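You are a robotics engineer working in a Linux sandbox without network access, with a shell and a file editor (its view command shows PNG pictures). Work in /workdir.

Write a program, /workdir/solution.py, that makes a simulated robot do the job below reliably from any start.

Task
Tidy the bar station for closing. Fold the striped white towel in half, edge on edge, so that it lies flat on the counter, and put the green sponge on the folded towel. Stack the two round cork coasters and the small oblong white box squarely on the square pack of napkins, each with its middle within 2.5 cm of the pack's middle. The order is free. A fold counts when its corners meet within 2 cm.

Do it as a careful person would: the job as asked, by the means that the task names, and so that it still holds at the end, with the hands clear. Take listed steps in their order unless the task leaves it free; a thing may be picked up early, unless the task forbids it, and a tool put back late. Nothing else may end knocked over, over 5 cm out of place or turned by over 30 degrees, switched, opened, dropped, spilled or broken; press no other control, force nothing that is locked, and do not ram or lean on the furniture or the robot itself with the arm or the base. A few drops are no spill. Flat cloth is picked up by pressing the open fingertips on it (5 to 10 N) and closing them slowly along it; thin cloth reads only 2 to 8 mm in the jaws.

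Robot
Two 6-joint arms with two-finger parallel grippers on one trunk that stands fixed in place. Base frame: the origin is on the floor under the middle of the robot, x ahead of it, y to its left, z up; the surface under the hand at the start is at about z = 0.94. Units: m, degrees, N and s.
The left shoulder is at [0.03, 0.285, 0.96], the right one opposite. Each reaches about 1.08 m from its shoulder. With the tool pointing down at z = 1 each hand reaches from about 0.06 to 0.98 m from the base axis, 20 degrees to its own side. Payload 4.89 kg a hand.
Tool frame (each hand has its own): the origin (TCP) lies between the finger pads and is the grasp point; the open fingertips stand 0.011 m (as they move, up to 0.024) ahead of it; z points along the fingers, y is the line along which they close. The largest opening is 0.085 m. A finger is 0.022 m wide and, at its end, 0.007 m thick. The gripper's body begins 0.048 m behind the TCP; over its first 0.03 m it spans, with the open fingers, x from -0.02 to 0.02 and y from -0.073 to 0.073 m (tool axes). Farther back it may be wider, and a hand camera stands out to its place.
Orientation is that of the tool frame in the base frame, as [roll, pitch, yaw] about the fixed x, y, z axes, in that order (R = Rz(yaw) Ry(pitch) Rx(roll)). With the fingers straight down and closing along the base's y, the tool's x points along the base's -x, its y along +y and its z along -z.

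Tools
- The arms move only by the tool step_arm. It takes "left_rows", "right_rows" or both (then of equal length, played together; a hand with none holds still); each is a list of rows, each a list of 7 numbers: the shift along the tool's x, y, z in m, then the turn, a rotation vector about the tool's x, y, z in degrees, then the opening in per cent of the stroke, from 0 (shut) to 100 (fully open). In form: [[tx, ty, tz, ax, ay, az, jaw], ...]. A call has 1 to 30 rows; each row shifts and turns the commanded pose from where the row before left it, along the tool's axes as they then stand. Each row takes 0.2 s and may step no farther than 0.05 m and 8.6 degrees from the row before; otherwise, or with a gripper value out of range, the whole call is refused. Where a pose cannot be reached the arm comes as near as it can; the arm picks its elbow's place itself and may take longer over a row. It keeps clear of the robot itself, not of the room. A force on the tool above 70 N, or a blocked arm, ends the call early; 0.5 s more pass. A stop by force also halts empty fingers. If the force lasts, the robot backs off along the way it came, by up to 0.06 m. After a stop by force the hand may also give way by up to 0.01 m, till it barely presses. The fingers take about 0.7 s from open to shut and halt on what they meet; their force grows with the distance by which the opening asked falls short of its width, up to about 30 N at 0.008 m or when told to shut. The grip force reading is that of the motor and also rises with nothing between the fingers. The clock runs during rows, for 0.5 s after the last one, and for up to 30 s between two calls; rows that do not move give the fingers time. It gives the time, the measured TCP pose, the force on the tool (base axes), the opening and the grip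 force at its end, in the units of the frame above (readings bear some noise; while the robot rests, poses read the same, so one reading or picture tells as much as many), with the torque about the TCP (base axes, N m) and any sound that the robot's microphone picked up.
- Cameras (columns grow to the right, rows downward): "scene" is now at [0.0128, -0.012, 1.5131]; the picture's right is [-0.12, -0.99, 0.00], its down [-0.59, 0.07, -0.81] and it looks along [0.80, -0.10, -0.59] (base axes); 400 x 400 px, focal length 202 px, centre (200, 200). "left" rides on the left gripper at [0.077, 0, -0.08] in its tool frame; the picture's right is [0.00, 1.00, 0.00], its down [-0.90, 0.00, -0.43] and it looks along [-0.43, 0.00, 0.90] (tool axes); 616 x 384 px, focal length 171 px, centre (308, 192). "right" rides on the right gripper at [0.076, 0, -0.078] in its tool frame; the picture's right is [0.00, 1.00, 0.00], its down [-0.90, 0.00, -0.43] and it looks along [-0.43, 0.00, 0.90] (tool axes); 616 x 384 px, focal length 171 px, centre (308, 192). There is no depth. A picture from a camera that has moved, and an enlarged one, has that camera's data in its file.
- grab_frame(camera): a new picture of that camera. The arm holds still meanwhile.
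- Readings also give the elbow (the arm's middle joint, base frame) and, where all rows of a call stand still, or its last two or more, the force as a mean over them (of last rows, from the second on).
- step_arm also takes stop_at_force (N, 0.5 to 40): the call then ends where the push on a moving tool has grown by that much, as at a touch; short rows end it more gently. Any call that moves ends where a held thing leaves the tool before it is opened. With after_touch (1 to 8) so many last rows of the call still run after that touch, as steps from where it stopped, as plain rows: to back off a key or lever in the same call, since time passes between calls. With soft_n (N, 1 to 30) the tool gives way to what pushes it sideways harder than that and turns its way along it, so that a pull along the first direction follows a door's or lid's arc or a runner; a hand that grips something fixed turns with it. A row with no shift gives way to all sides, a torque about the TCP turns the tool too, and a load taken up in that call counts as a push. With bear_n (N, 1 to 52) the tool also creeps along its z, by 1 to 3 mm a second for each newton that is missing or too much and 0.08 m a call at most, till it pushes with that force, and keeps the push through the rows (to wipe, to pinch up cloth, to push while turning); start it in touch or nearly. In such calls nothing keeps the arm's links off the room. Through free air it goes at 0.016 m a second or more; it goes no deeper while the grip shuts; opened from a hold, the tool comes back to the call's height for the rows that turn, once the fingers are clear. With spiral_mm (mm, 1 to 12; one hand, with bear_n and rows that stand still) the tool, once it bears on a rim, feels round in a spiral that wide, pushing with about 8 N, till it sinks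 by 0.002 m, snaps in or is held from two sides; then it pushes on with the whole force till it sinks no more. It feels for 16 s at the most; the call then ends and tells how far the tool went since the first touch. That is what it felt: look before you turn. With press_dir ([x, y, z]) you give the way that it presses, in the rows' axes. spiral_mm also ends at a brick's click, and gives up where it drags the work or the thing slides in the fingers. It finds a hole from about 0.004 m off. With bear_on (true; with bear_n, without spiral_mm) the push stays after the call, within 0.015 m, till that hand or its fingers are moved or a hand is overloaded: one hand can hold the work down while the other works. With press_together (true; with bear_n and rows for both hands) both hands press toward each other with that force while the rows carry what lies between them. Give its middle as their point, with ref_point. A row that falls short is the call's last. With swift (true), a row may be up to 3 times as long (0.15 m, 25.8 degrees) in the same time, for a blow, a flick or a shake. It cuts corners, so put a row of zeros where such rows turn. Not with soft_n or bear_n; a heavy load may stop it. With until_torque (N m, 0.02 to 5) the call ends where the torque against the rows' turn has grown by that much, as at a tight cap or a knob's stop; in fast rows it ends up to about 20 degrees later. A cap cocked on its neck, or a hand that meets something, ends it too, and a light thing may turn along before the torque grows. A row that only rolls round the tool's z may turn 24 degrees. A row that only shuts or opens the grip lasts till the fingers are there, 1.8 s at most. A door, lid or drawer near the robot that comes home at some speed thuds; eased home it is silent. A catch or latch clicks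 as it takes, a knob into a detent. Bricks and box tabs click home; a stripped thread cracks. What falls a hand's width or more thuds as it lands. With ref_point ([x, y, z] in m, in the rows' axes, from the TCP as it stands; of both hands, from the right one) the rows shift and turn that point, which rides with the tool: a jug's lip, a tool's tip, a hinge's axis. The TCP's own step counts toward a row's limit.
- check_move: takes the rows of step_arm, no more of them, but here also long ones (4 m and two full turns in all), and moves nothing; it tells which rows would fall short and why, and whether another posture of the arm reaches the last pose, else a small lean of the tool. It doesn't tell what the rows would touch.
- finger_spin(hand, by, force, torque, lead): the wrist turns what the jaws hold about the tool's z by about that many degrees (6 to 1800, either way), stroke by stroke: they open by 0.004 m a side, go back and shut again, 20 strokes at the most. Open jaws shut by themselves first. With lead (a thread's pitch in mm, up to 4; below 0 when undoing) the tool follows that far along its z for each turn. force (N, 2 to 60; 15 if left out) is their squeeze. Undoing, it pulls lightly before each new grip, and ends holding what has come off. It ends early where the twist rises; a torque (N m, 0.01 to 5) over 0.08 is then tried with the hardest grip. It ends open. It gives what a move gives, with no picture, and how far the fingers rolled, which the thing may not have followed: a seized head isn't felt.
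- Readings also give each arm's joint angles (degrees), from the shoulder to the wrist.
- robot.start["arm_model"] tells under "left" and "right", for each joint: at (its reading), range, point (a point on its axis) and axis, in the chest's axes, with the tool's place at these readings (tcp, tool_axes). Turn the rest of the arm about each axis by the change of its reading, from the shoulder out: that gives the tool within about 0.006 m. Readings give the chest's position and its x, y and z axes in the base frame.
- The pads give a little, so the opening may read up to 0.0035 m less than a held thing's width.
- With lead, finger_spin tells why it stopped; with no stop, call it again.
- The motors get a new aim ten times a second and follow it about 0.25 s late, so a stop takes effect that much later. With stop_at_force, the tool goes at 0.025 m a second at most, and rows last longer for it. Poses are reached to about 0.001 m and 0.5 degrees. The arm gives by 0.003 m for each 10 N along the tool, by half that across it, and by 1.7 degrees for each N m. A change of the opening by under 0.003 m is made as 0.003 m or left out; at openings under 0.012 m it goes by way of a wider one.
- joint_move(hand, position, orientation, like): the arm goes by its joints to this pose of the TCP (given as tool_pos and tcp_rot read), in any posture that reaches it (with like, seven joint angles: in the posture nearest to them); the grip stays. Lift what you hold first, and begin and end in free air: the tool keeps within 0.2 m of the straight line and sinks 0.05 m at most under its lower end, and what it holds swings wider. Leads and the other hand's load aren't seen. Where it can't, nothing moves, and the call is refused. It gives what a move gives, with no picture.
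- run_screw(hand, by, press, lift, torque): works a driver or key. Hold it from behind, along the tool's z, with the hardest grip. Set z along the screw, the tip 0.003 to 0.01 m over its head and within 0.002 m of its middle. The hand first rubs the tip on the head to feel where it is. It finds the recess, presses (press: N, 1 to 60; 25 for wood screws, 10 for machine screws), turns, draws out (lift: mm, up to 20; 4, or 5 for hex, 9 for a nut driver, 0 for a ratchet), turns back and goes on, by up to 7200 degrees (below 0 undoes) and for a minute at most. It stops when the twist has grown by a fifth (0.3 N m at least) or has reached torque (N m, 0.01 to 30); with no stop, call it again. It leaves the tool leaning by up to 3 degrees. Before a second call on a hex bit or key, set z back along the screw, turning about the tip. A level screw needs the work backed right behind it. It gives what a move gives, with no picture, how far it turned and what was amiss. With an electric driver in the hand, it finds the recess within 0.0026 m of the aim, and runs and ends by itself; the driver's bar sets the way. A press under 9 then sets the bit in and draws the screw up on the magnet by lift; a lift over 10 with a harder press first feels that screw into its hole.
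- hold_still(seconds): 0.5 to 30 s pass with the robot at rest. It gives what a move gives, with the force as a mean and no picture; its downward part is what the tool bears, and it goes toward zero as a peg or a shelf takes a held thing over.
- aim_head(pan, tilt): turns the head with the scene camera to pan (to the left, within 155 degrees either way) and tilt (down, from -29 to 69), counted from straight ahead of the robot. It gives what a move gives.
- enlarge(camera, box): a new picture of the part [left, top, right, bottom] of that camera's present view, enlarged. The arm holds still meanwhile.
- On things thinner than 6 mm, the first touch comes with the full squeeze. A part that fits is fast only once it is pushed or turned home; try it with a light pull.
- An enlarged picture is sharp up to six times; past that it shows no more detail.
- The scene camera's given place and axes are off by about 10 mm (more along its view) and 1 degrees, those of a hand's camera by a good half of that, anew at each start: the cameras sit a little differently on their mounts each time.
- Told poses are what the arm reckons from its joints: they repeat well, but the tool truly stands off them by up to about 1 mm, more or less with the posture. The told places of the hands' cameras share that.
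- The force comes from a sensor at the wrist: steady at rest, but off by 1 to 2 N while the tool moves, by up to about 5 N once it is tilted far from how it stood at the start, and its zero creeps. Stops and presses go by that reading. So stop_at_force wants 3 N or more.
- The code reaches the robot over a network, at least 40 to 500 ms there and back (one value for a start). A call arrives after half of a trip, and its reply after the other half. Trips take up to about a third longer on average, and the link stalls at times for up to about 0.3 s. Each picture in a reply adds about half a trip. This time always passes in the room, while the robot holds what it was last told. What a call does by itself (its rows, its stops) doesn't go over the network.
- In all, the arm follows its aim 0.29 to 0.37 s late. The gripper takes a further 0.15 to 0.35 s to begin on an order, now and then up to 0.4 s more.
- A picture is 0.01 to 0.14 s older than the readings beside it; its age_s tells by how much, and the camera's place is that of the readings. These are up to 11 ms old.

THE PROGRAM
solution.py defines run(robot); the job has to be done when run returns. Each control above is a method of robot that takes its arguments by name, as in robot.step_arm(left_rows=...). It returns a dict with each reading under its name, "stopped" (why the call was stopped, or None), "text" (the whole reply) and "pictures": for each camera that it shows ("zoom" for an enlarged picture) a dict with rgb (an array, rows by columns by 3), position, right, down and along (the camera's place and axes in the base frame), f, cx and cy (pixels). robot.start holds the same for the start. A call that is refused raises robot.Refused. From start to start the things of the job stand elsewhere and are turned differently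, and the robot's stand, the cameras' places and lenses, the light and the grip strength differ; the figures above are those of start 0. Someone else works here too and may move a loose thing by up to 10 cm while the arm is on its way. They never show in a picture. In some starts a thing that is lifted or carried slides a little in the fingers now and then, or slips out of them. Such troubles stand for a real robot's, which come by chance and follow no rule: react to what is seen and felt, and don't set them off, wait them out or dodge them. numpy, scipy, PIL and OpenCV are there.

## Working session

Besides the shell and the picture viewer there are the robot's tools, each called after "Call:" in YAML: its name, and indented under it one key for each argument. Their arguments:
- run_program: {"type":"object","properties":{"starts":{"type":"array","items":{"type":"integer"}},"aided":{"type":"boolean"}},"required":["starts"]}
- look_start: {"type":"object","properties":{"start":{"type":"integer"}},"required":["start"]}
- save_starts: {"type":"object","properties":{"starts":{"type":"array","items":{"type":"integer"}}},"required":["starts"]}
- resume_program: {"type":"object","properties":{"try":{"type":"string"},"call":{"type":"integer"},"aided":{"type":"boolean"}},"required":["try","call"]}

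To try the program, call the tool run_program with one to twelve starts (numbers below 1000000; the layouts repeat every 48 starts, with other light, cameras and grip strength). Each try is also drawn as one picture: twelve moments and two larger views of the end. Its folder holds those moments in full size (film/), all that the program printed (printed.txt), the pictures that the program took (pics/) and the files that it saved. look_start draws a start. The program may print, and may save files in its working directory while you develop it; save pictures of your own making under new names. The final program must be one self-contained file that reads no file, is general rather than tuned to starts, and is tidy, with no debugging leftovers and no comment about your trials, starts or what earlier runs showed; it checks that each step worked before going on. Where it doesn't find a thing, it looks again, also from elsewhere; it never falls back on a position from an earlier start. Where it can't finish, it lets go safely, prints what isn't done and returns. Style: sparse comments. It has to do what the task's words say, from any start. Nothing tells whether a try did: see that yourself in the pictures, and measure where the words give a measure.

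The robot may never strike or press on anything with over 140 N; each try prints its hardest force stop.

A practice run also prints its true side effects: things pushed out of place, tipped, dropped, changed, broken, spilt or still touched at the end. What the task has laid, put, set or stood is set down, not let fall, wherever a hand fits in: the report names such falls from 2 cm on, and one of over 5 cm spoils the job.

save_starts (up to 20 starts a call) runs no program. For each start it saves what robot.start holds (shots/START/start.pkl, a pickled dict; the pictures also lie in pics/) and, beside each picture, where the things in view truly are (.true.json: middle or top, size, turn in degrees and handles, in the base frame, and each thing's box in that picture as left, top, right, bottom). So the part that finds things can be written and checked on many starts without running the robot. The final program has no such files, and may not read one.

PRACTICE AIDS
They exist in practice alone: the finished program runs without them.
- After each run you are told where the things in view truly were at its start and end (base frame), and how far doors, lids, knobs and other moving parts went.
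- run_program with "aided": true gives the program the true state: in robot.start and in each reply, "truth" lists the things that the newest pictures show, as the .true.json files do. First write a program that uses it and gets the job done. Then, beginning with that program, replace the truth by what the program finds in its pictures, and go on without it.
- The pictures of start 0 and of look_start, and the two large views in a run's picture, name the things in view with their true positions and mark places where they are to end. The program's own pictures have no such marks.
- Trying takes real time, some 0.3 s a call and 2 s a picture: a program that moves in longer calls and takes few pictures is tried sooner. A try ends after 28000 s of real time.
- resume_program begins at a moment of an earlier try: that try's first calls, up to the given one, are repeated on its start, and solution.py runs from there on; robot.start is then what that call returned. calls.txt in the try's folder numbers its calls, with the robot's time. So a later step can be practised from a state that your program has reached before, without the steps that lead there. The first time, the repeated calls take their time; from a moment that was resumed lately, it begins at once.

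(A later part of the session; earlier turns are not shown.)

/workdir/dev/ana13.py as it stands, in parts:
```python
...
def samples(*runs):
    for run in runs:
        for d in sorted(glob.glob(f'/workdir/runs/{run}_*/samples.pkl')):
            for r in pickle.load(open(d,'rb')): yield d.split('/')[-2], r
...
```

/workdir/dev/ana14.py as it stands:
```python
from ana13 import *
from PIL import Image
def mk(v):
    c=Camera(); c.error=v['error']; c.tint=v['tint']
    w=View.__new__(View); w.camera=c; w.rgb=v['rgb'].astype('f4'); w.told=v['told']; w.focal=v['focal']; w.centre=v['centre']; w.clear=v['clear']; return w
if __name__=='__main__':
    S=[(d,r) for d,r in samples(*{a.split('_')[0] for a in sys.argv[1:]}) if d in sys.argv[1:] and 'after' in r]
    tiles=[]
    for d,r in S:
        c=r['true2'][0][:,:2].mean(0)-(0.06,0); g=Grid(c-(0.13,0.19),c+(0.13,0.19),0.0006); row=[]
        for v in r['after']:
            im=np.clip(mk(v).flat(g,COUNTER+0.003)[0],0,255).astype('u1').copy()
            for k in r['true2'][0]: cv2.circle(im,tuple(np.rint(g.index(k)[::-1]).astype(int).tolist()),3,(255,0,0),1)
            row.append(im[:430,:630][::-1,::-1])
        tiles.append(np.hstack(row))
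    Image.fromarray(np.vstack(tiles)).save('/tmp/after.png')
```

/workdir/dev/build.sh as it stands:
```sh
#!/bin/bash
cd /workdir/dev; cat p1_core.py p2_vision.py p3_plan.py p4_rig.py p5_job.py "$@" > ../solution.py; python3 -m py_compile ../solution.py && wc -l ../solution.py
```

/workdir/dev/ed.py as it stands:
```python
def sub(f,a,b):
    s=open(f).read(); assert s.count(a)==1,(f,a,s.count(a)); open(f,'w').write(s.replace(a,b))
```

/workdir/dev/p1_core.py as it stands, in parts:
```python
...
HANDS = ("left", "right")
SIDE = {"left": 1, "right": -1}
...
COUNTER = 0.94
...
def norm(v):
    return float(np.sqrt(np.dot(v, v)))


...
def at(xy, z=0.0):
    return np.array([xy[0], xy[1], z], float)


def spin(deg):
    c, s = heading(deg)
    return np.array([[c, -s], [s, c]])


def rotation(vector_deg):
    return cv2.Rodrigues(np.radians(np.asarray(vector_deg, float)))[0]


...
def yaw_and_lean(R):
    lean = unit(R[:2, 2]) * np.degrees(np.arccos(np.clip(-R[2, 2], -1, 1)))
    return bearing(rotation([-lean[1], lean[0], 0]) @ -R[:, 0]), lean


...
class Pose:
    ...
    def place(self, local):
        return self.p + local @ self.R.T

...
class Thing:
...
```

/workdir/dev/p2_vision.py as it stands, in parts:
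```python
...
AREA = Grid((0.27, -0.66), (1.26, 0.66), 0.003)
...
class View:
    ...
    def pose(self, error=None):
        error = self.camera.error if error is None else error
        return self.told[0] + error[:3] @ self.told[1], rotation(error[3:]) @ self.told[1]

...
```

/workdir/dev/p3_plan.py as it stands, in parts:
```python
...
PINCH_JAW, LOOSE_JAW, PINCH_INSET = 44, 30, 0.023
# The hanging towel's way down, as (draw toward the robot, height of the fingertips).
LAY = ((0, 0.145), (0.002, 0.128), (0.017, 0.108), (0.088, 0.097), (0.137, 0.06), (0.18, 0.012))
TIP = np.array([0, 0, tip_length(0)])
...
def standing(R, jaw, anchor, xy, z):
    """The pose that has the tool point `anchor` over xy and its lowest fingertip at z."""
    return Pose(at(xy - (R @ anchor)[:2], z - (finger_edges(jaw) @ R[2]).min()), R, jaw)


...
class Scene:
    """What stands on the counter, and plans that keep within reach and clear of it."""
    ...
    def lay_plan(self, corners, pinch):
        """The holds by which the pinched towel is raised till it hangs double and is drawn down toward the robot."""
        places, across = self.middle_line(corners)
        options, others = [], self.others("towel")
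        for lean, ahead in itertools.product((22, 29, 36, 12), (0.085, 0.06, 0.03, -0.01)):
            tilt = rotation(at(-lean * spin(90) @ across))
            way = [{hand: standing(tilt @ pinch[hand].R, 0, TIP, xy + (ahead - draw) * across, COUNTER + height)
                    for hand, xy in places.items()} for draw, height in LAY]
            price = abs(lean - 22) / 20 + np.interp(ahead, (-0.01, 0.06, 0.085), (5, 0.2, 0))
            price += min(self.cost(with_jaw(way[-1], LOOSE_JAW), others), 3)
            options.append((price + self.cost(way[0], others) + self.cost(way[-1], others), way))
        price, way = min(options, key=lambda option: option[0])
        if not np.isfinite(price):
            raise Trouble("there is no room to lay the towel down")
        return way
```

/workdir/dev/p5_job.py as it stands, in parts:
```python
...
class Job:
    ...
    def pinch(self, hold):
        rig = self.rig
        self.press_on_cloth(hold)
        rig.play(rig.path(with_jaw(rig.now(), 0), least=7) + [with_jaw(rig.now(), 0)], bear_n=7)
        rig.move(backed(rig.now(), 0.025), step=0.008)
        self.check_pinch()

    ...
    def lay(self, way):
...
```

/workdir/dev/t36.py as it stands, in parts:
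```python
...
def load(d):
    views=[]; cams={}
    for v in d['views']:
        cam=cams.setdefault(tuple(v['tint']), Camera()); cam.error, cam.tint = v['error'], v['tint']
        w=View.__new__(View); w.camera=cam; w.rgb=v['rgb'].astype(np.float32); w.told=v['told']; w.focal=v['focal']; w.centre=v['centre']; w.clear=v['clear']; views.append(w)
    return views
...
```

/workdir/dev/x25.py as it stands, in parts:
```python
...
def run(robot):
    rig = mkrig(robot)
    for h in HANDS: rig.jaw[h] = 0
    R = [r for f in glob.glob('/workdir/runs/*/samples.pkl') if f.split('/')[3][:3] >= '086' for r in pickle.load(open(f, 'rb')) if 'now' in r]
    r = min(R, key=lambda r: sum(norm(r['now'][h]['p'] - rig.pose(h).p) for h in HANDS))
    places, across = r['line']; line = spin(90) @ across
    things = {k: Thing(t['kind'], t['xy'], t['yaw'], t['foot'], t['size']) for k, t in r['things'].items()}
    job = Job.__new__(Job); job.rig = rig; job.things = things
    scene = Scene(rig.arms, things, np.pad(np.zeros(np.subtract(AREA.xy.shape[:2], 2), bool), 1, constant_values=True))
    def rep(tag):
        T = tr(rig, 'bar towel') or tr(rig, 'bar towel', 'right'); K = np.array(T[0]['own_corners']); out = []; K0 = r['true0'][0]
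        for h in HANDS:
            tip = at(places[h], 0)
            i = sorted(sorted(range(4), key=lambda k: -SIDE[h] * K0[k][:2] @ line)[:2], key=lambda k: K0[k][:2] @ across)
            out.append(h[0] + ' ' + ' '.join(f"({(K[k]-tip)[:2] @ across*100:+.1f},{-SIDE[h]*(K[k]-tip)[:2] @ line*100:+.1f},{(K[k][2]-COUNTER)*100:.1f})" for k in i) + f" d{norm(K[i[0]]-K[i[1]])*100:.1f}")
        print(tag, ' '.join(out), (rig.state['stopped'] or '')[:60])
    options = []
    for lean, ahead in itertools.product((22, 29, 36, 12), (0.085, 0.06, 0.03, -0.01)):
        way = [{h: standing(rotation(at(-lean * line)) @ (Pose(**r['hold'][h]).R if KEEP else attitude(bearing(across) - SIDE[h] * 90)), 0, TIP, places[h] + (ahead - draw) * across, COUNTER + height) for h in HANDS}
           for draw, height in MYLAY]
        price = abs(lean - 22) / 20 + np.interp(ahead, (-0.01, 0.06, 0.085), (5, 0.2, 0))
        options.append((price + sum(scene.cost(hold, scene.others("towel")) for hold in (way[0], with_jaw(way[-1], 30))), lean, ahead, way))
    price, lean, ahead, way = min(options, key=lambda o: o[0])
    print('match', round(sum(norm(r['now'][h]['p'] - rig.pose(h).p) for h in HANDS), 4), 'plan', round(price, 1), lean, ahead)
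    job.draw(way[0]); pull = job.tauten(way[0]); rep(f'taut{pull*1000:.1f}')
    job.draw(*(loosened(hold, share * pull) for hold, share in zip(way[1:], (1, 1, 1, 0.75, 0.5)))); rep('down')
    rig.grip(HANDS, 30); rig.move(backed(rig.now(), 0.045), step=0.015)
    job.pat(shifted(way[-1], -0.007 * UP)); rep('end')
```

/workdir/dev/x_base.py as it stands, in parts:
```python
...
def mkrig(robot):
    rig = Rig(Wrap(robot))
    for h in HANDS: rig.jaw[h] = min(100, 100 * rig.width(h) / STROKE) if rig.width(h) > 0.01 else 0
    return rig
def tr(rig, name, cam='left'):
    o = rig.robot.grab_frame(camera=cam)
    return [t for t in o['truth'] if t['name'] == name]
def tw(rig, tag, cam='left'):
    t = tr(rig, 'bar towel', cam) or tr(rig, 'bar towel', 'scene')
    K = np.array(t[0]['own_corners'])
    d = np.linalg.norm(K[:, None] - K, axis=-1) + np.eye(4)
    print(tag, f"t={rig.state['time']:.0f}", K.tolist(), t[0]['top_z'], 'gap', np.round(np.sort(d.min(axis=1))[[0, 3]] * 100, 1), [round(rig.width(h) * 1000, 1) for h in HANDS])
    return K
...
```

Call:
run_program:
  starts: [106,346,231,92,24,48,73,228,273,299,300,51]
  aided: true

```text
start 106: the program ran to its end; ended at 135 s after 67 calls; force stops 0; side effects: none; picture: runs/111_start106/film.png
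truly, at the start (base frame, m): bar towel middle [0.956, -0.131, 0.941], its own corners [[0.81, 0.026, 0.941], [0.808, -0.275, 0.941], [1.092, -0.283, 0.941], [1.094, 0.018, 0.943]], 100% lying open; mixing counter top [0.74, 0.7, 0.94], turned -90.0 degrees; coaster middle [0.843, 0.165, 0.943], turned -18.0 degrees; napkin pack middle [0.688, -0.043, 0.96], turned 73.0 degrees; coaster middle [1.015, 0.386, 0.943], turned -85.0 degrees; cocktail pick box middle [0.422, 0.024, 0.955], turned -90.0 degrees; sponge middle [0.672, -0.265, 0.956]
truly, at the end (base frame, m): bar towel middle [0.851, 0.009, 0.942], its own corners [[0.924, 0.164, 0.941], [0.916, -0.138, 0.941], [0.919, -0.142, 0.943], [0.922, 0.16, 0.945]], 52% lying open; coaster middle [0.66, 0.15, 0.943], turned -17.0 degrees; napkin pack middle [0.688, -0.043, 0.96], turned 73.0 degrees; coaster middle [1.015, 0.386, 0.943], turned -85.0 degrees; cocktail pick box middle [0.422, 0.024, 0.955], turned -90.0 degrees; sponge middle [0.672, -0.265, 0.956]; rinser plate middle [0.805, 0.388, 0.963], slid to -0.0 (shut 0.0, open 0.006)
truly, parts that move: rinser plate slides from 0 (shut) to 6 (open) mm: -0 at the start, -0 to -0 on the way, -0 at the end

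start 346: the program ran to its end; ended at 145 s after 68 calls; force stops 0; side effects: none; picture: runs/111_start346/film.png
truly, at the start (base frame, m): bar towel middle [0.956, -0.131, 0.941], its own corners [[0.81, 0.026, 0.941], [0.808, -0.275, 0.941], [1.092, -0.283, 0.941], [1.094, 0.018, 0.943]], 100% lying open; mixing counter top [0.74, 0.7, 0.94], turned -90.0 degrees; coaster middle [0.843, 0.165, 0.943], turned -18.0 degrees; napkin pack middle [0.688, -0.043, 0.96], turned 73.0 degrees; coaster middle [1.015, 0.386, 0.943], turned -85.0 degrees; cocktail pick box middle [0.422, 0.024, 0.955], turned -90.0 degrees; sponge middle [0.672, -0.265, 0.956]; rinser plate middle [0.805, 0.388, 0.963], slid to -0.0 (shut 0.0, open 0.006)
truly, at the end (base frame, m): bar towel middle [0.85, -0.003, 0.942], its own corners [[0.922, 0.151, 0.941], [0.913, -0.151, 0.941], [0.916, -0.153, 0.943], [0.92, 0.148, 0.945]], 52% lying open; coaster middle [0.66, 0.15, 0.943], turned -18.0 degrees; napkin pack middle [0.688, -0.043, 0.96], turned 73.0 degrees; coaster middle [1.015, 0.386, 0.943], turned -85.0 degrees; cocktail pick box middle [0.422, 0.024, 0.955], turned -90.0 degrees; sponge middle [0.672, -0.265, 0.956]; rinser plate middle [0.805, 0.388, 0.963], slid to -0.0 (shut 0.0, open 0.006)
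truly, parts that move: rinser plate slides from 0 (shut) to 6 (open) mm: -0 at the start, -0 to -0 on the way, -0 at the end

start 231: the program ran to its end; ended at 110 s after 49 calls; force stops 0; side effects: none; picture: runs/111_start231/film.png
truly, at the start (base frame, m): bar towel middle [0.956, -0.131, 0.941], its own corners [[0.81, 0.026, 0.941], [0.808, -0.275, 0.941], [1.092, -0.283, 0.941], [1.094, 0.018, 0.943]], 100% lying open; mixing counter top [0.74, 0.7, 0.94], turned -90.0 degrees; coaster middle [0.901, 0.165, 0.943], turned 3.0 degrees; napkin pack middle [0.718, 0.151, 0.96], turned -111.0 degrees; coaster middle [1.06, 0.327, 0.943], turned 112.0 degrees; cocktail pick box middle [0.424, 0.021, 0.955], turned -90.0 degrees; sponge middle [0.56, 0.006, 0.956]; rinser plate middle [0.805, 0.388, 0.963], slid to -0.0 (shut 0.0, open 0.006); small shaker tin middle [0.725, 0.625, 1.183], turned -90.0 degrees; shaker tin middle [0.725, 0.625, 1.05], turned -90.0 degrees
truly, at the end (base frame, m): bar towel middle [0.769, -0.079, 0.942], its own corners [[0.847, 0.072, 0.941], [0.831, -0.229, 0.941], [0.833, -0.231, 0.943], [0.84, 0.071, 0.945]], 53% lying open; coaster middle [0.901, 0.165, 0.943], turned 3.0 degrees; napkin pack middle [0.718, 0.151, 0.96], turned -111.0 degrees; coaster middle [1.06, 0.327, 0.943], turned 112.0 degrees; cocktail pick box middle [0.424, 0.021, 0.955], turned -90.0 degrees; sponge middle [0.56, 0.006, 0.956]; rinser plate middle [0.805, 0.388, 0.963], slid to -0.0 (shut 0.0, open 0.006)
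truly, parts that move: rinser plate slides from 0 (shut) to 6 (open) mm: -0 at the start, -0 to -0 on the way, -0 at the end

start 92: the program ran to its end; ended at 112 s after 50 calls; force stops 0; side effects: none; picture: runs/111_start92/film.png
truly, at the start (base frame, m): bar towel middle [0.956, -0.131, 0.941], its own corners [[0.81, 0.027, 0.941], [0.808, -0.275, 0.941], [1.092, -0.283, 0.941], [1.094, 0.018, 0.943]], 100% lying open; mixing counter top [0.74, 0.7, 0.94], turned -90.0 degrees; coaster middle [0.975, 0.198, 0.943], turned 74.0 degrees; napkin pack middle [0.597, 0.015, 0.96], turned 163.0 degrees; coaster middle [1.018, 0.36, 0.943], turned 104.0 degrees; cocktail pick box middle [0.446, 0.021, 0.955], turned -90.0 degrees; sponge middle [0.648, -0.21, 0.956]; rinser plate middle [0.805, 0.388, 0.963], slid to -0.0 (shut 0.0, open 0.006)
truly, at the end (base frame, m): bar towel middle [0.787, -0.069, 0.942], its own corners [[0.861, 0.085, 0.941], [0.851, -0.217, 0.941], [0.854, -0.22, 0.943], [0.857, 0.082, 0.945]], 52% lying open; coaster middle [0.975, 0.198, 0.943], turned 74.0 degrees; napkin pack middle [0.597, 0.015, 0.96], turned 163.0 degrees; coaster middle [1.018, 0.36, 0.943], turned 104.0 degrees; cocktail pick box middle [0.446, 0.021, 0.955], turned -90.0 degrees; sponge middle [0.648, -0.21, 0.956]; rinser plate middle [0.805, 0.388, 0.963], slid to -0.0 (shut 0.0, open 0.006)
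truly, parts that move: rinser plate slides from 0 (shut) to 6 (open) mm: -0 at the start, -0 to -0 on the way, -0 at the end

start 24: the program ran to its end; ended at 130 s after 60 calls; force stops 0; side effects: none; picture: runs/111_start24/film.png
truly, at the start (base frame, m): bar towel middle [0.956, -0.131, 0.941], its own corners [[0.81, 0.027, 0.941], [0.808, -0.275, 0.941], [1.092, -0.283, 0.941], [1.094, 0.018, 0.943]], 100% lying open; mixing counter top [0.74, 0.7, 0.94], turned -90.0 degrees; coaster middle [1.018, 0.148, 0.943], turned -144.0 degrees; napkin pack middle [0.73, 0.235, 0.96], turned -23.0 degrees; coaster middle [1.014, 0.371, 0.943], turned 100.0 degrees; cocktail pick box middle [0.435, 0.051, 0.955], turned -90.0 degrees; sponge middle [0.689, -0.13, 0.956]; rinser plate middle [0.805, 0.388, 0.963], slid to -0.0 (shut 0.0, open 0.006); small shaker tin middle [0.725, 0.625, 1.183], turned -90.0 degrees; shaker tin middle [0.725, 0.625, 1.05], turned -90.0 degrees
truly, at the end (base frame, m): bar towel middle [0.77, -0.061, 0.942], its own corners [[0.838, 0.098, 0.941], [0.845, -0.204, 0.941], [0.837, -0.212, 0.943], [0.835, 0.089, 0.945]], 53% lying open; coaster middle [1.018, 0.148, 0.943], turned -144.0 degrees; napkin pack middle [0.73, 0.235, 0.96], turned -23.0 degrees; coaster middle [1.014, 0.371, 0.943], turned 100.0 degrees; cocktail pick box middle [0.435, 0.051, 0.955], turned -90.0 degrees; sponge middle [0.601, -0.061, 0.956]; rinser plate middle [0.805, 0.388, 0.963], slid to -0.0 (shut 0.0, open 0.006)
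truly, parts that move: rinser plate slides from 0 (shut) to 6 (open) mm: -0 at the start, -0 to -0 on the way, -0 at the end

start 48: the program ran to its end; ended at 110 s after 49 calls; force stops 0; side effects: none; picture: runs/111_start48/film.png
truly, at the start (base frame, m): bar towel middle [0.956, -0.131, 0.941], its own corners [[0.81, 0.027, 0.941], [0.808, -0.275, 0.941], [1.092, -0.283, 0.941], [1.094, 0.018, 0.943]], 100% lying open; mixing counter top [0.74, 0.7, 0.94], turned -90.0 degrees; coaster middle [1.065, 0.153, 0.943], turned 76.0 degrees; napkin pack middle [0.558, 0.174, 0.96], turned -180.0 degrees; coaster middle [1.055, 0.328, 0.943], turned -45.0 degrees; cocktail pick box middle [0.57, 0.008, 0.955], turned -90.0 degrees; sponge middle [0.449, -0.214, 0.956]
truly, at the end (base frame, m): bar towel middle [0.769, -0.068, 0.942], its own corners [[0.85, 0.082, 0.941], [0.83, -0.219, 0.941], [0.833, -0.218, 0.943], [0.84, 0.083, 0.945]], 53% lying open; coaster middle [1.065, 0.153, 0.943], turned 76.0 degrees; napkin pack middle [0.558, 0.174, 0.96], turned -180.0 degrees; coaster middle [1.055, 0.328, 0.943], turned -45.0 degrees; cocktail pick box middle [0.57, 0.008, 0.955], turned -90.0 degrees; sponge middle [0.449, -0.214, 0.956]; rinser plate middle [0.805, 0.388, 0.963], slid to -0.0 (shut 0.0, open 0.006)
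truly, parts that move: rinser plate slides from 0 (shut) to 6 (open) mm: -0 at the start, -0 to -0 on the way, -0 at the end

start 73: the program ran to its end; ended at 155 s after 60 calls; force stops 0; side effects: none; picture: runs/111_start73/film.png
truly, at the start (base frame, m): bar towel middle [0.956, -0.131, 0.941], its own corners [[0.81, 0.027, 0.941], [0.808, -0.275, 0.941], [1.092, -0.283, 0.941], [1.094, 0.018, 0.943]], 100% lying open; mixing counter top [0.74, 0.7, 0.94], turned -90.0 degrees; coaster middle [1.063, 0.113, 0.943], turned 19.0 degrees; napkin pack middle [0.822, 0.092, 0.96], turned 65.0 degrees; coaster middle [0.969, 0.262, 0.943], turned 137.0 degrees; cocktail pick box middle [0.421, 0.054, 0.955], turned -90.0 degrees; sponge middle [0.693, 0.049, 0.956]; small shaker tin middle [0.725, 0.625, 1.183], turned -90.0 degrees; rinser plate middle [0.805, 0.388, 0.963], slid to -0.0 (shut 0.0, open 0.006)
truly, at the end (base frame, m): bar towel middle [0.735, -0.126, 0.942], its own corners [[0.807, 0.028, 0.941], [0.8, -0.274, 0.941], [0.803, -0.276, 0.943], [0.804, 0.025, 0.945]], 53% lying open; coaster middle [1.063, 0.113, 0.943], turned 19.0 degrees; napkin pack middle [0.822, 0.092, 0.96], turned 65.0 degrees; coaster middle [0.969, 0.262, 0.943], turned 137.0 degrees; cocktail pick box middle [0.421, 0.054, 0.955], turned -90.0 degrees; sponge middle [0.69, 0.12, 0.956]; rinser plate middle [0.805, 0.388, 0.963], slid to -0.0 (shut 0.0, open 0.006)
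truly, parts that move: rinser plate slides from 0 (shut) to 6 (open) mm: -0 at the start, -0 to -0 on the way, -0 at the end

start 228: the program ran to its end; ended at 87 s after 37 calls; force stops 0; side effects: none; picture: runs/111_start228/film.png
truly, at the start (base frame, m): bar towel middle [0.544, 0.231, 0.941], its own corners [[0.69, 0.073, 0.941], [0.692, 0.375, 0.941], [0.408, 0.383, 0.941], [0.406, 0.082, 0.943]], 100% lying open; mixing counter top [0.76, -0.6, 0.94], turned 90.0 degrees; coaster middle [0.554, -0.171, 0.943], turned 112.0 degrees; napkin pack middle [0.902, -0.09, 0.96], turned 157.0 degrees; coaster middle [0.439, -0.34, 0.943], turned -177.0 degrees; cocktail pick box middle [0.881, 0.103, 0.955], turned 90.0 degrees; sponge middle [0.956, 0.255, 0.956]; rinser plate middle [0.695, -0.288, 0.963], slid to -0.0 (shut 0.0, open 0.006); ice block middle [0.64, -0.508, 1.01], turned 85.0 degrees; small shaker tin middle [0.775, -0.525, 1.183], turned 90.0 degrees; shaker tin middle [0.775, -0.525, 1.05], turned 90.0 degrees; cutting board middle [0.579, -0.584, 0.96], turned 92.0 degrees
truly, at the end (base frame, m): bar towel middle [0.504, 0.232, 0.942], its own corners [[0.577, 0.076, 0.942], [0.578, 0.378, 0.943], [0.575, 0.378, 0.941], [0.563, 0.077, 0.941]], 52% lying open; coaster middle [0.554, -0.171, 0.943], turned 112.0 degrees; napkin pack middle [0.902, -0.09, 0.96], turned 157.0 degrees; cocktail pick box middle [0.881, 0.103, 0.955], turned 90.0 degrees; sponge middle [0.956, 0.255, 0.956]
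truly, parts that move: rinser plate slides from 0 (shut) to 6 (open) mm: -0 at the start, -0 to -0 on the way, -0 at the end

start 273: the program ran to its end; ended at 76 s after 38 calls; force stops 0; side effects: none; picture: runs/111_start273/film.png
truly, at the start (base frame, m): bar towel middle [0.594, 0.181, 0.941], its own corners [[0.74, 0.023, 0.941], [0.742, 0.325, 0.941], [0.458, 0.333, 0.941], [0.456, 0.032, 0.943]], 100% lying open; coaster middle [0.724, -0.037, 0.943], turned 93.0 degrees; napkin pack middle [0.751, -0.168, 0.96], turned 177.0 degrees; coaster middle [0.562, -0.345, 0.943], turned -102.0 degrees; cocktail pick box middle [0.921, -0.104, 0.955], turned 90.0 degrees; sponge middle [1.081, 0.215, 0.956]; rinser plate middle [0.745, -0.338, 0.963], slid to -0.0 (shut 0.0, open 0.006); ice block middle [0.69, -0.558, 1.01], turned 85.0 degrees
truly, at the end (base frame, m): bar towel middle [0.557, 0.181, 0.942], its own corners [[0.626, 0.024, 0.944], [0.63, 0.326, 0.943], [0.626, 0.329, 0.941], [0.617, 0.028, 0.941]], 50% lying open; coaster middle [0.724, -0.037, 0.943], turned 93.0 degrees; napkin pack middle [0.751, -0.168, 0.96], turned 177.0 degrees; coaster middle [0.562, -0.345, 0.943], turned -102.0 degrees; cocktail pick box middle [0.921, -0.104, 0.955], turned 90.0 degrees; sponge middle [1.081, 0.215, 0.956]
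truly, parts that move: rinser plate slides from 0 (shut) to 6 (open) mm: -0 at the start, -0 to -0 on the way, -0 at the end

start 299: the program ran to its end; ended at 87 s after 38 calls; force stops 0; side effects: none; picture: runs/111_start299/film.png
truly, at the start (base frame, m): bar towel middle [0.594, 0.231, 0.941], its own corners [[0.74, 0.073, 0.941], [0.742, 0.375, 0.941], [0.458, 0.383, 0.941], [0.456, 0.082, 0.943]], 100% lying open; mixing counter top [0.81, -0.6, 0.94], turned 90.0 degrees; coaster middle [0.571, -0.101, 0.943], turned -53.0 degrees; napkin pack middle [0.706, -0.007, 0.96], turned -169.0 degrees; coaster middle [0.53, -0.259, 0.943], turned 136.0 degrees; cocktail pick box middle [1.053, 0.183, 0.955], turned 90.0 degrees; sponge middle [0.857, 0.233, 0.956]; rinser plate middle [0.745, -0.288, 0.963], slid to -0.0 (shut 0.0, open 0.006)
truly, at the end (base frame, m): bar towel middle [0.551, 0.23, 0.943], its own corners [[0.619, 0.074, 0.941], [0.625, 0.374, 0.943], [0.618, 0.38, 0.941], [0.56, 0.092, 0.942]], 49% lying open; coaster middle [0.571, -0.101, 0.943], turned -53.0 degrees; napkin pack middle [0.706, -0.007, 0.96], turned -169.0 degrees; coaster middle [0.53, -0.259, 0.943], turned 136.0 degrees; cocktail pick box middle [1.053, 0.183, 0.955], turned 90.0 degrees; sponge middle [0.857, 0.233, 0.956]
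truly, parts that move: rinser plate slides from 0 (shut) to 6 (open) mm: -0 at the start, -0 to -0 on the way, -0 at the end

start 300: the program ran to its end; ended at 80 s after 38 calls; force stops 0; side effects: none; picture: runs/111_start300/film.png
truly, at the start (base frame, m): bar towel middle [0.544, 0.281, 0.941], its own corners [[0.69, 0.123, 0.941], [0.692, 0.425, 0.941], [0.408, 0.433, 0.941], [0.406, 0.132, 0.943]], 100% lying open; coaster middle [0.553, -0.047, 0.943], turned 4.0 degrees; napkin pack middle [0.825, -0.102, 0.96], turned 29.0 degrees; coaster middle [0.456, -0.201, 0.943], turned 144.0 degrees; cocktail pick box middle [0.833, 0.063, 0.955], turned 90.0 degrees; sponge middle [0.993, 0.404, 0.956]; rinser plate middle [0.695, -0.238, 0.963], slid to -0.0 (shut 0.0, open 0.006); ice block middle [0.64, -0.458, 1.01], turned 85.0 degrees; small shaker tin middle [0.775, -0.475, 1.183], turned 90.0 degrees; shaker tin middle [0.775, -0.475, 1.05], turned 90.0 degrees; cutting board middle [0.579, -0.534, 0.96], turned 92.0 degrees
truly, at the end (base frame, m): bar towel middle [0.504, 0.284, 0.942], its own corners [[0.574, 0.127, 0.942], [0.579, 0.429, 0.943], [0.573, 0.431, 0.941], [0.561, 0.13, 0.941]], 51% lying open; coaster middle [0.553, -0.047, 0.943], turned 4.0 degrees; napkin pack middle [0.825, -0.102, 0.96], turned 29.0 degrees; coaster middle [0.456, -0.201, 0.943], turned 144.0 degrees; cocktail pick box middle [0.833, 0.063, 0.955], turned 90.0 degrees; sponge middle [0.993, 0.404, 0.956]
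truly, parts that move: rinser plate slides from 0 (shut) to 6 (open) mm: -0 at the start, -0 to -0 on the way, -0 at the end

start 51: the program ran to its end; ended at 83 s after 38 calls; force stops 0; side effects: none; picture: runs/111_start51/film.png
truly, at the start (base frame, m): bar towel middle [0.544, 0.131, 0.941], its own corners [[0.69, -0.027, 0.941], [0.692, 0.275, 0.941], [0.408, 0.283, 0.941], [0.406, -0.018, 0.943]], 100% lying open; mixing counter top [0.76, -0.7, 0.94], turned 90.0 degrees; coaster middle [0.594, -0.196, 0.943], turned -92.0 degrees; napkin pack middle [0.731, -0.099, 0.96], turned 138.0 degrees; coaster middle [0.542, -0.389, 0.943], turned 117.0 degrees; cocktail pick box middle [1.012, -0.031, 0.955], turned 90.0 degrees; sponge middle [0.78, 0.108, 0.956]; rinser plate middle [0.695, -0.388, 0.963], slid to -0.0 (shut 0.0, open 0.006); ice block middle [0.64, -0.608, 1.01], turned 85.0 degrees
truly, at the end (base frame, m): bar towel middle [0.504, 0.133, 0.942], its own corners [[0.574, -0.024, 0.942], [0.579, 0.278, 0.943], [0.572, 0.28, 0.941], [0.562, -0.021, 0.941]], 51% lying open; coaster middle [0.594, -0.196, 0.943], turned -92.0 degrees; napkin pack middle [0.731, -0.099, 0.96], turned 138.0 degrees; coaster middle [0.542, -0.389, 0.943], turned 117.0 degrees; cocktail pick box middle [1.012, -0.031, 0.955], turned 90.0 degrees; sponge middle [0.78, 0.108, 0.956]
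truly, parts that move: rinser plate slides from 0 (shut) to 6 (open) mm: -0 at the start, -0 to -0 on the way, -0 at the end
```

```bash
cd /workdir/dev; python3 ana13.py 111; python3 ana14.py 111_start299 111_start228
```

```text
111_start106  d1 l10 sides [283 284] 0.943 aim [-9 -1  1 -1] pinched [-7 -4  0 -3] w [2.4 2.4] imb 1 taut 1.5mm 1.7N lay 31/9 final [-2 -4  6  3 -4  5] top 0.954
111_start228  d0 l0 sides [284 284] 0.943 aim [-3 -1  9 -2] pinched [-4  2 12  1] w [2.3 6.7] imb 4 taut 0.0mm 0.0N lay 22/9 final [ 3  0  4 14 -1 14] top 0.95
111_start231  d1 l0 sides [284 284] 0.943 aim [-8 -3 -2 -2] pinched [-12   1   3   2] w [6.8 2. ] imb 10 taut 0.0mm 0.0N lay 22/6 final [-7 -1  8  2 -2  3] top 0.95
111_start24   d1 l0 sides [284 284] 0.943 aim [-9 -2  1 -1] pinched [-7 -6 -7 -5] w [2.7 6.5] imb 7 taut 1.5mm 1.4N lay 22/6 final [-3 -9 10 -8 -8 11] top 0.954
111_start273  d0 l0 sides [284 284] 0.943 aim [-7 -2  3 -3] pinched [-3 -2  5 -3] w [2.4 2.7] imb 6 taut 1.5mm 1.2N lay 22/8 final [ 4 -3  5  9 -4 10] top 0.953
111_start299  d0 l0 sides [284 284] 0.943 aim [-5  0  7 -1] pinched [-3 -2  6 -2] w [2.8 2.8] imb 3 taut 1.5mm 1.5N lay 22/8 final [  7  -6   9  59 -16  62] top 0.956
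111_start300  d0 l0 sides [284 284] 0.943 aim [-6  0  6 -1] pinched [-2 -2  6 -3] w [2.9 3.6] imb 3 taut 1.5mm 1.6N lay 22/8 final [ 6 -2  7 13 -3 13] top 0.956
111_start346  d1 l10 sides [284 284] 0.943 aim [-6 -1  4 -1] pinched [-4 -3  3 -2] w [2.4 2.4] imb 2 taut 3.0mm 3.1N lay 31/8 final [-2 -3  5  3 -2  4] top 0.951
111_start48   d1 l0 sides [283 284] 0.943 aim [-9 -2  0 -1] pinched [-14   2   3   2] w [6.8 2. ] imb 9 taut 0.0mm 0.0N lay 22/6 final [-10   1  11   3   1   4] top 0.95
111_start51   d0 l0 sides [284 284] 0.943 aim [-6 -1  4 -2] pinched [-3 -2  6 -2] w [3.3 2.9] imb 5 taut 1.5mm 1.7N lay 22/8 final [ 7 -2  8 12 -3 12] top 0.957
111_start73   d1 l0 sides [283 284] 0.943 aim [-9 -3  0 -3] pinched [-5 -2  2 -2] w [2.4 2. ] imb 4 taut 1.5mm 1.4N lay 22/6 final [-3 -3  6  3 -2  4] top 0.949
111_start92   d1 l0 sides [284 284] 0.943 aim [-3 -3  3 -4] pinched [-4 -3  3 -2] w [3.1 2.3] imb 2 taut 1.5mm 1.8N lay 22/9 final [-4 -3  6  3 -3  5] top 0.953
```

View /tmp/after.png

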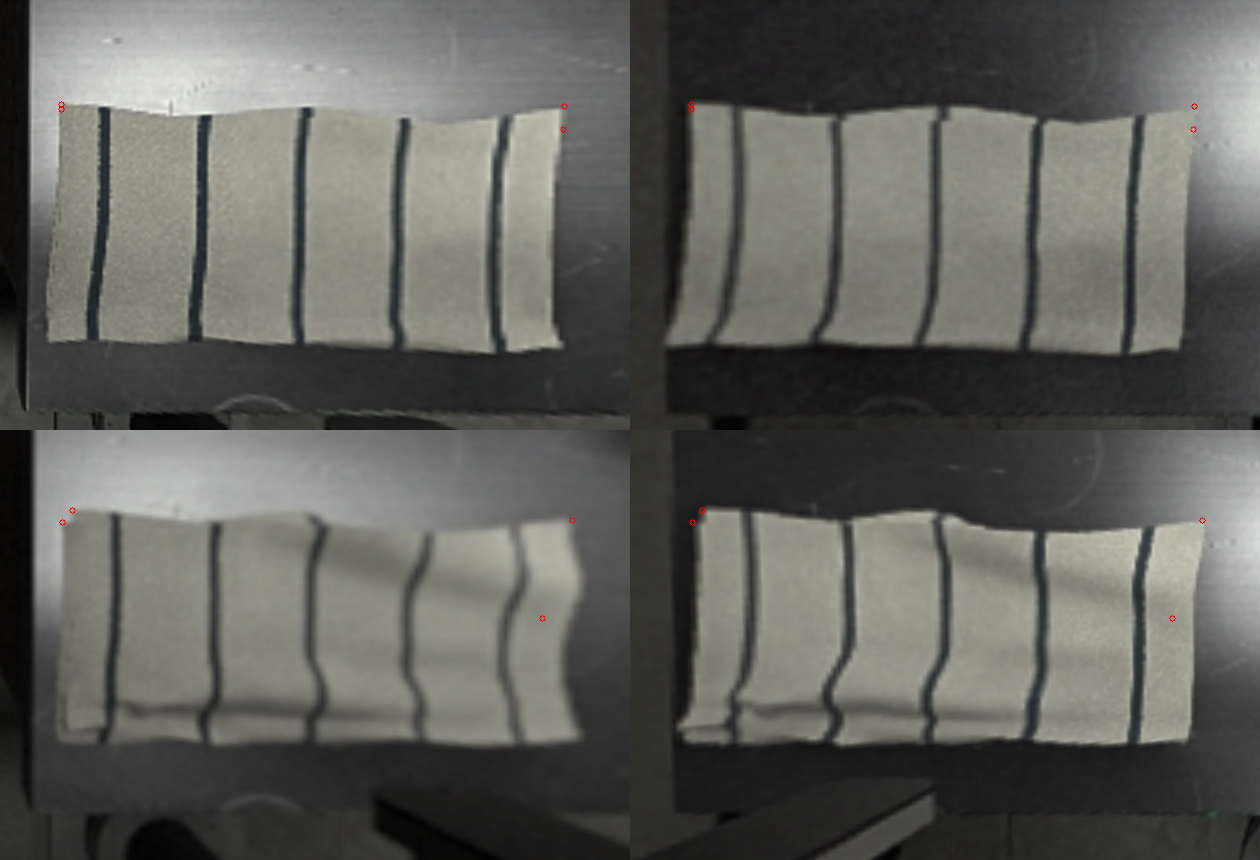

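```bash
cd /workdir/dev; python3 - <<'EOF'
from ed import sub
sub('p3_plan.py',"""# The hanging towel's way down, as (draw toward the robot, height of the fingertips).
LAY = ((0, 0.145), (0.002, 0.128), (0.017, 0.108), (0.088, 0.097), (0.137, 0.06), (0.18, 0.012))""",
"""# The hanging towel's way down, as (share of the draw toward the robot, height of the fingertips).
LAY = ((0, 0.145), (0.015, 0.132), (0.29, 0.109), (0.56, 0.094), (0.78, 0.059), (1, 0.012))""")
sub('p3_plan.py',"""        for lean, ahead in itertools.product((22, 29, 36, 12), (0.085, 0.06, 0.03, -0.01)):
            tilt = rotation(at(-lean * spin(90) @ across))
            way = [{hand: standing(tilt @ pinch[hand].R, 0, TIP, xy + (ahead - draw) * across, COUNTER + height)
                    for hand, xy in places.items()} for draw, height in LAY]
            price = abs(lean - 22) / 20 + np.interp(ahead, (-0.01, 0.06, 0.085), (5, 0.2, 0))
""","""        for lean, ahead in itertools.product((22, 29, 36, 12), (0.115, 0.1, 0.085, 0.06, 0.03, -0.01)):
            tilt, draw = rotation(at(-lean * spin(90) @ across)), max(ahead + 0.095, 0.18)
            way = [{hand: standing(tilt @ pinch[hand].R, 0, TIP, xy + (ahead - share * draw) * across, COUNTER + height)
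                    for hand, xy in places.items()} for share, height in LAY]
            price = abs(lean - 22) / 20 + np.interp(ahead, (-0.01, 0.06, 0.085, 0.115), (5, 0.8, 0.6, 0))
""")
EOF
cat > x26.py <<'EOF'

import glob
def run(robot):
    rig = mkrig(robot)
    for h in HANDS: rig.jaw[h] = 0
    R = [r for f in glob.glob('/workdir/runs/*/samples.pkl') if f.split('/')[3][:3] >= '086' for r in pickle.load(open(f, 'rb')) if 'now' in r]
    r = min(R, key=lambda r: sum(norm(r['now'][h]['p'] - rig.pose(h).p) for h in HANDS))
    places, across = r['line']; line = spin(90) @ across
    things = {k: Thing(t['kind'], t['xy'], t['yaw'], t['foot'], t['size']) for k, t in r['things'].items()}
    job = Job.__new__(Job); job.rig = rig; job.things = things
    scene = Scene(rig.arms, things, np.pad(np.zeros(np.subtract(AREA.xy.shape[:2], 2), bool), 1, constant_values=True))
    scene.middle_line = lambda corners: r['line']
    def rep(tag):
        T = tr(rig, 'bar towel') or tr(rig, 'bar towel', 'right'); K = np.array(T[0]['own_corners']); out = []; K0 = r['true0'][0]
        for h in HANDS:
            tip = at(places[h], 0)
            i = sorted(sorted(range(4), key=lambda k: -SIDE[h] * K0[k][:2] @ line)[:2], key=lambda k: K0[k][:2] @ across)
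            out.append(h[0] + ' ' + ' '.join(f"({(K[k]-tip)[:2] @ across*100:+.1f},{-SIDE[h]*(K[k]-tip)[:2] @ line*100:+.1f},{(K[k][2]-COUNTER)*100:.1f})" for k in i) + f" d{norm(K[i[0]]-K[i[1]])*100:.1f}")
        print(tag, ' '.join(out), (rig.state['stopped'] or '')[:60])
    way = scene.lay_plan(r['seen0'], {h: Pose(**r['hold'][h]) for h in HANDS})
    print('plan', round(norm(yaw_and_lean(way[0]['left'].R)[1])), round(norm(way[0]['left'].place(TIP)[:2] - places['left']), 3))
    tauten = job.tauten
    def my_tauten(hold):
        pull = tauten(hold); rep(f'taut{pull*1000:.1f}'); return pull
    job.tauten = my_tauten
    job.lay(way); rep('end')
EOF
./build.sh x_base.py x26.py; python3 ana15.py 111; tail -16 ../runs/111_start299/calls.txt | awk '{printf "%s:%s:%s ", $1,$2,substr($4,1,4)}'; echo;  tail -16 ../runs/111_start300/calls.txt | awk '{printf "%s:%s:%s ", $1,$2,substr($4,1,4)}'
```

```text
1604 ../solution.py
111_start106 lean 31 ahead 0.085 mid [0.897 0.012] end [0.805 0.141 0.956]
111_start228 lean 22 ahead 0.115 mid [0.548 0.228] end [0.456 0.357 0.954]
111_start231 lean 29 ahead 0.115 mid [ 0.835 -0.075] end [0.742 0.054 0.954]
111_start24 lean 29 ahead 0.115 mid [ 0.836 -0.068] end [0.744 0.06  0.954]
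111_start273 lean 22 ahead 0.115 mid [0.6   0.179] end [0.508 0.308 0.954]
111_start299 lean 22 ahead 0.115 mid [0.599 0.228] end [0.507 0.358 0.954]
111_start300 lean 22 ahead 0.115 mid [0.549 0.278] end [0.458 0.407 0.954]
111_start346 lean 37 ahead 0.115 mid [0.894 0.   ] end [0.802 0.13  0.956]
111_start48 lean 29 ahead 0.115 mid [ 0.836 -0.067] end [0.743 0.062 0.954]
111_start51 lean 22 ahead 0.115 mid [0.549 0.13 ] end [0.457 0.257 0.954]
111_start73 lean 29 ahead 0.115 mid [ 0.804 -0.126] end [0.712 0.004 0.954]
111_start92 lean 22 ahead 0.085 mid [ 0.832 -0.068] end [0.74  0.062 0.954]
23:58.7:step 24:60.5:step 25:60.7:grab 26:61.0:grab 27:64.1:step 28:65.3:step 29:70.1:step 30:72.5:step 31:74.4:step 32:76.6:step 33:79.4:step 34:82.8:step 35:85.4:step 36:85.6:grab 37:85.9:grab 38:87.0:step 
23:55.0:step 24:56.7:step 25:56.7:grab 26:56.8:grab 27:59.7:step 28:60.8:step 29:65.4:step 30:67.3:step 31:68.8:step 32:70.8:step 33:73.5:step 34:76.8:step 35:79.2:step 36:79.3:grab 37:79.4:grab 38:80.3:step 
```

Call:
resume_program:
  try: "111_start299"
  call: 26
  aided: true

```text
start 299: the program ran to its end; ended at 84 s after 10 calls; force stops 0; side effects: none; picture: runs/112_start299/film.png
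truly, at the start (base frame, m): bar towel middle [0.594, 0.231, 0.941], its own corners [[0.74, 0.073, 0.941], [0.742, 0.375, 0.941], [0.458, 0.383, 0.941], [0.456, 0.082, 0.943]], 100% lying open; mixing counter top [0.81, -0.6, 0.94], turned 90.0 degrees; coaster middle [0.571, -0.101, 0.943], turned -53.0 degrees; napkin pack middle [0.706, -0.007, 0.96], turned -169.0 degrees; coaster middle [0.53, -0.259, 0.943], turned 136.0 degrees; cocktail pick box middle [1.053, 0.183, 0.955], turned 90.0 degrees; sponge middle [0.857, 0.233, 0.956]; rinser plate middle [0.745, -0.288, 0.963], slid to -0.0 (shut 0.0, open 0.006)
truly, at the end (base frame, m): bar towel middle [0.549, 0.23, 0.943], its own corners [[0.62, 0.076, 0.943], [0.619, 0.369, 0.943], [0.617, 0.379, 0.941], [0.614, 0.078, 0.941]], 51% lying open; coaster middle [0.571, -0.101, 0.943], turned -53.0 degrees; napkin pack middle [0.706, -0.007, 0.96], turned -169.0 degrees; coaster middle [0.53, -0.259, 0.943], turned 136.0 degrees; cocktail pick box middle [1.053, 0.183, 0.955], turned 90.0 degrees; sponge middle [0.857, 0.233, 0.956]
truly, parts that move: rinser plate slides from 0 (shut) to 6 (open) mm: -0 at the start, -0 to -0 on the way, -0 at the end
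plan 22 0.115
taut1.5 l (+10.6,-2.5,2.2) (+11.1,-0.9,3.0) d1.8 r (+10.5,-2.0,2.5) (+12.3,-2.1,2.5) d1.8 
end l (+1.4,-2.4,0.1) (+1.7,-1.5,0.3) d1.0 r (+2.0,-2.3,0.1) (+2.6,-2.4,0.3) d0.7
```

Call:
resume_program:
  try: "092_start106"
  call: 54
  aided: true

```text
start 106: the program ran to its end; ended at 133 s after 10 calls; force stops 0; side effects: none; picture: runs/113_start106/film.png
truly, at the start (base frame, m): bar towel middle [0.956, -0.131, 0.941], its own corners [[0.81, 0.026, 0.941], [0.808, -0.275, 0.941], [1.092, -0.283, 0.941], [1.094, 0.018, 0.943]], 100% lying open; mixing counter top [0.74, 0.7, 0.94], turned -90.0 degrees; coaster middle [0.843, 0.165, 0.943], turned -18.0 degrees; napkin pack middle [0.688, -0.043, 0.96], turned 73.0 degrees; coaster middle [1.015, 0.386, 0.943], turned -85.0 degrees; cocktail pick box middle [0.422, 0.024, 0.955], turned -90.0 degrees; sponge middle [0.672, -0.265, 0.956]
truly, at the end (base frame, m): bar towel middle [0.843, 0.01, 0.943], its own corners [[0.896, 0.17, 0.941], [0.915, -0.131, 0.941], [0.92, -0.138, 0.943], [0.91, 0.164, 0.943]], 52% lying open; coaster middle [0.659, 0.15, 0.943], turned -18.0 degrees; napkin pack middle [0.688, -0.043, 0.96], turned 73.0 degrees; cocktail pick box middle [0.422, 0.024, 0.955], turned -90.0 degrees; sponge middle [0.672, -0.265, 0.956]; rinser plate middle [0.805, 0.388, 0.963], slid to -0.0 (shut 0.0, open 0.006)
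truly, parts that move: rinser plate slides from 0 (shut) to 6 (open) mm: -0 at the start, -0 to -0 on the way, -0 at the end
plan 31 0.085
taut1.5 l (+7.5,-2.7,2.7) (+9.5,-2.4,3.4) d2.1 r (+9.1,-2.0,2.3) (+9.2,-2.2,2.6) d0.4 
end l (-0.5,-3.1,0.1) (+0.9,-2.5,0.3) d1.5 r (+2.3,-1.6,0.1) (+2.8,-2.3,0.3) d0.9
```

Call:
resume_program:
  try: "095_start231"
  call: 56
  aided: true

```text
start 231: the program ran to its end; ended at 143 s after 10 calls; force stops 0; side effects: none; picture: runs/114_start231/film.png
truly, at the start (base frame, m): bar towel middle [0.956, -0.131, 0.941], its own corners [[0.81, 0.026, 0.941], [0.808, -0.275, 0.941], [1.092, -0.283, 0.941], [1.094, 0.018, 0.943]], 100% lying open; mixing counter top [0.74, 0.7, 0.94], turned -90.0 degrees; coaster middle [0.901, 0.165, 0.943], turned 3.0 degrees; napkin pack middle [0.718, 0.151, 0.96], turned -111.0 degrees; coaster middle [1.06, 0.327, 0.943], turned 112.0 degrees; cocktail pick box middle [0.424, 0.021, 0.955], turned -90.0 degrees; sponge middle [0.56, 0.006, 0.956]; rinser plate middle [0.805, 0.388, 0.963], slid to -0.0 (shut 0.0, open 0.006); small shaker tin middle [0.725, 0.625, 1.183], turned -90.0 degrees; shaker tin middle [0.725, 0.625, 1.05], turned -90.0 degrees
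truly, at the end (base frame, m): bar towel middle [0.791, -0.07, 0.942], its own corners [[0.87, 0.08, 0.941], [0.844, -0.221, 0.941], [0.846, -0.227, 0.943], [0.879, 0.072, 0.943]], 53% lying open; coaster middle [0.901, 0.165, 0.943], turned 3.0 degrees; napkin pack middle [0.718, 0.151, 0.96], turned -111.0 degrees; cocktail pick box middle [0.424, 0.021, 0.955], turned -90.0 degrees; sponge middle [0.56, 0.006, 0.956]; rinser plate middle [0.805, 0.388, 0.963], slid to -0.0 (shut 0.0, open 0.006)
truly, parts that move: rinser plate slides from 0 (shut) to 6 (open) mm: -0 at the start, -0 to -0 on the way, -0 at the end
plan 29 0.1
taut1.5 l (+9.5,-2.7,3.2) (+11.7,-1.9,3.1) d2.4 r (+10.0,-2.2,2.3) (+10.4,-2.7,2.6) d0.7 
end l (+1.6,-2.9,0.1) (+2.5,-2.2,0.3) d1.2 r (+2.4,-2.1,0.1) (+2.7,-2.6,0.3) d0.7
```

Call:
resume_program:
  try: "092_start346"
  call: 54
  aided: true

```text
start 346: the program ran to its end; ended at 146 s after 10 calls; force stops 0; side effects: none; picture: runs/115_start346/film.png
truly, at the start (base frame, m): bar towel middle [0.956, -0.131, 0.941], its own corners [[0.81, 0.026, 0.941], [0.808, -0.275, 0.941], [1.092, -0.283, 0.941], [1.094, 0.018, 0.943]], 100% lying open; mixing counter top [0.74, 0.7, 0.94], turned -90.0 degrees; coaster middle [0.843, 0.165, 0.943], turned -18.0 degrees; napkin pack middle [0.688, -0.043, 0.96], turned 73.0 degrees; coaster middle [1.015, 0.386, 0.943], turned -85.0 degrees; cocktail pick box middle [0.422, 0.024, 0.955], turned -90.0 degrees; sponge middle [0.672, -0.265, 0.956]; rinser plate middle [0.805, 0.388, 0.963], slid to -0.0 (shut 0.0, open 0.006)
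truly, at the end (base frame, m): bar towel middle [0.852, -0.006, 0.942], its own corners [[0.922, 0.149, 0.941], [0.916, -0.153, 0.941], [0.919, -0.157, 0.943], [0.921, 0.144, 0.945]], 52% lying open; coaster middle [0.659, 0.149, 0.943], turned -18.0 degrees; napkin pack middle [0.688, -0.043, 0.96], turned 73.0 degrees; coaster middle [1.015, 0.386, 0.943], turned -85.0 degrees; cocktail pick box middle [0.422, 0.024, 0.955], turned -90.0 degrees; sponge middle [0.672, -0.265, 0.956]; rinser plate middle [0.805, 0.388, 0.963], slid to -0.0 (shut 0.0, open 0.006)
truly, parts that move: rinser plate slides from 0 (shut) to 6 (open) mm: -0 at the start, -0 to -0 on the way, -0 at the end
plan 37 0.115
taut1.5 l (+11.9,-2.6,2.4) (+13.4,-2.0,3.0) d1.8 r (+12.1,-1.9,2.3) (+12.5,-2.4,2.7) d0.8 
end l (+2.4,-2.2,0.1) (+2.3,-1.7,0.5) d0.6 r (+2.7,-2.4,0.1) (+3.0,-2.8,0.3) d0.5
```

```bash
cd /workdir/dev; ./build.sh; cp ../solution.py old/final_h.py; grep -n "#" ../solution.py | cut -c1-170; tail -14 ../solution.py; cat ../summ2.py | head -40
```

```text
1520 ../solution.py
25:# ---------------------------------------------------------------- geometry
230:# ---------------------------------------------------------------- vision
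365:        # Its walls are green too, but only its footprint is green on both levels.
536:# ---------------------------------------------------------------- planning
541:# The hanging towel's way down, as (share of the draw toward the robot, height of the fingertips).
645:            # Clutter may be tall, so the arm keeps over the part of the counter that the job takes up.
865:# ---------------------------------------------------------------- motion
998:# ---------------------------------------------------------------- the job
1001:# Stations of the left hand as (place, yaw, forward lean); the right hand mirrors them.
1027:    # ------------------------------------------------------------ looking
1138:    # ------------------------------------------------------------ the towel
1267:    # ------------------------------------------------------------ carrying and pushing
1419:    # ------------------------------------------------------------ the sponge and the stack
1457:    # ------------------------------------------------------------ checks and recovery
                print("Trouble:", trouble)
                self.let_go()


def run(robot):
    job = Job(robot)
    job.persist(job.survey, 3)
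    for _ in range(2):
        if job.scene and job.undone():
            for step in (job.fold, job.lay_sponge, job.pile, job.review):
                job.persist(step, 4)
    job.persist(lambda: job.rig.travel({}), 2)
    for words in job.undone():
        print("Not done:", words)
import json,glob,pickle,numpy as np
for i in range(23,60):
    s=pickle.load(open(f'shots/{i}/start.pkl','rb'))
    th={}
    for c in ['scene','left','right']:
        for t in json.load(open(f'shots/{i}/pics/000_{c}.true.json'))['things']:
            th[(t['name'],tuple(t.get('centre',t.get('top',[]))))]=t
    o=f'{i}: '
    for (n,c),t in sorted(th.items()):
        if n=='bar towel':
            k=np.array(t['corners']); e=np.roll(k,-1,0)-k
            o+=f'T{c[:2]}@{round(np.degrees(np.arctan2(e[0,1],e[0,0])))} z{c[2]} '
        elif n in('sponge','coaster','cocktail pick box','napkin pack','rinser plate'):
            o+=f'{n[:3]}{c[:2]} '
    print(o.replace(', ',','))
```

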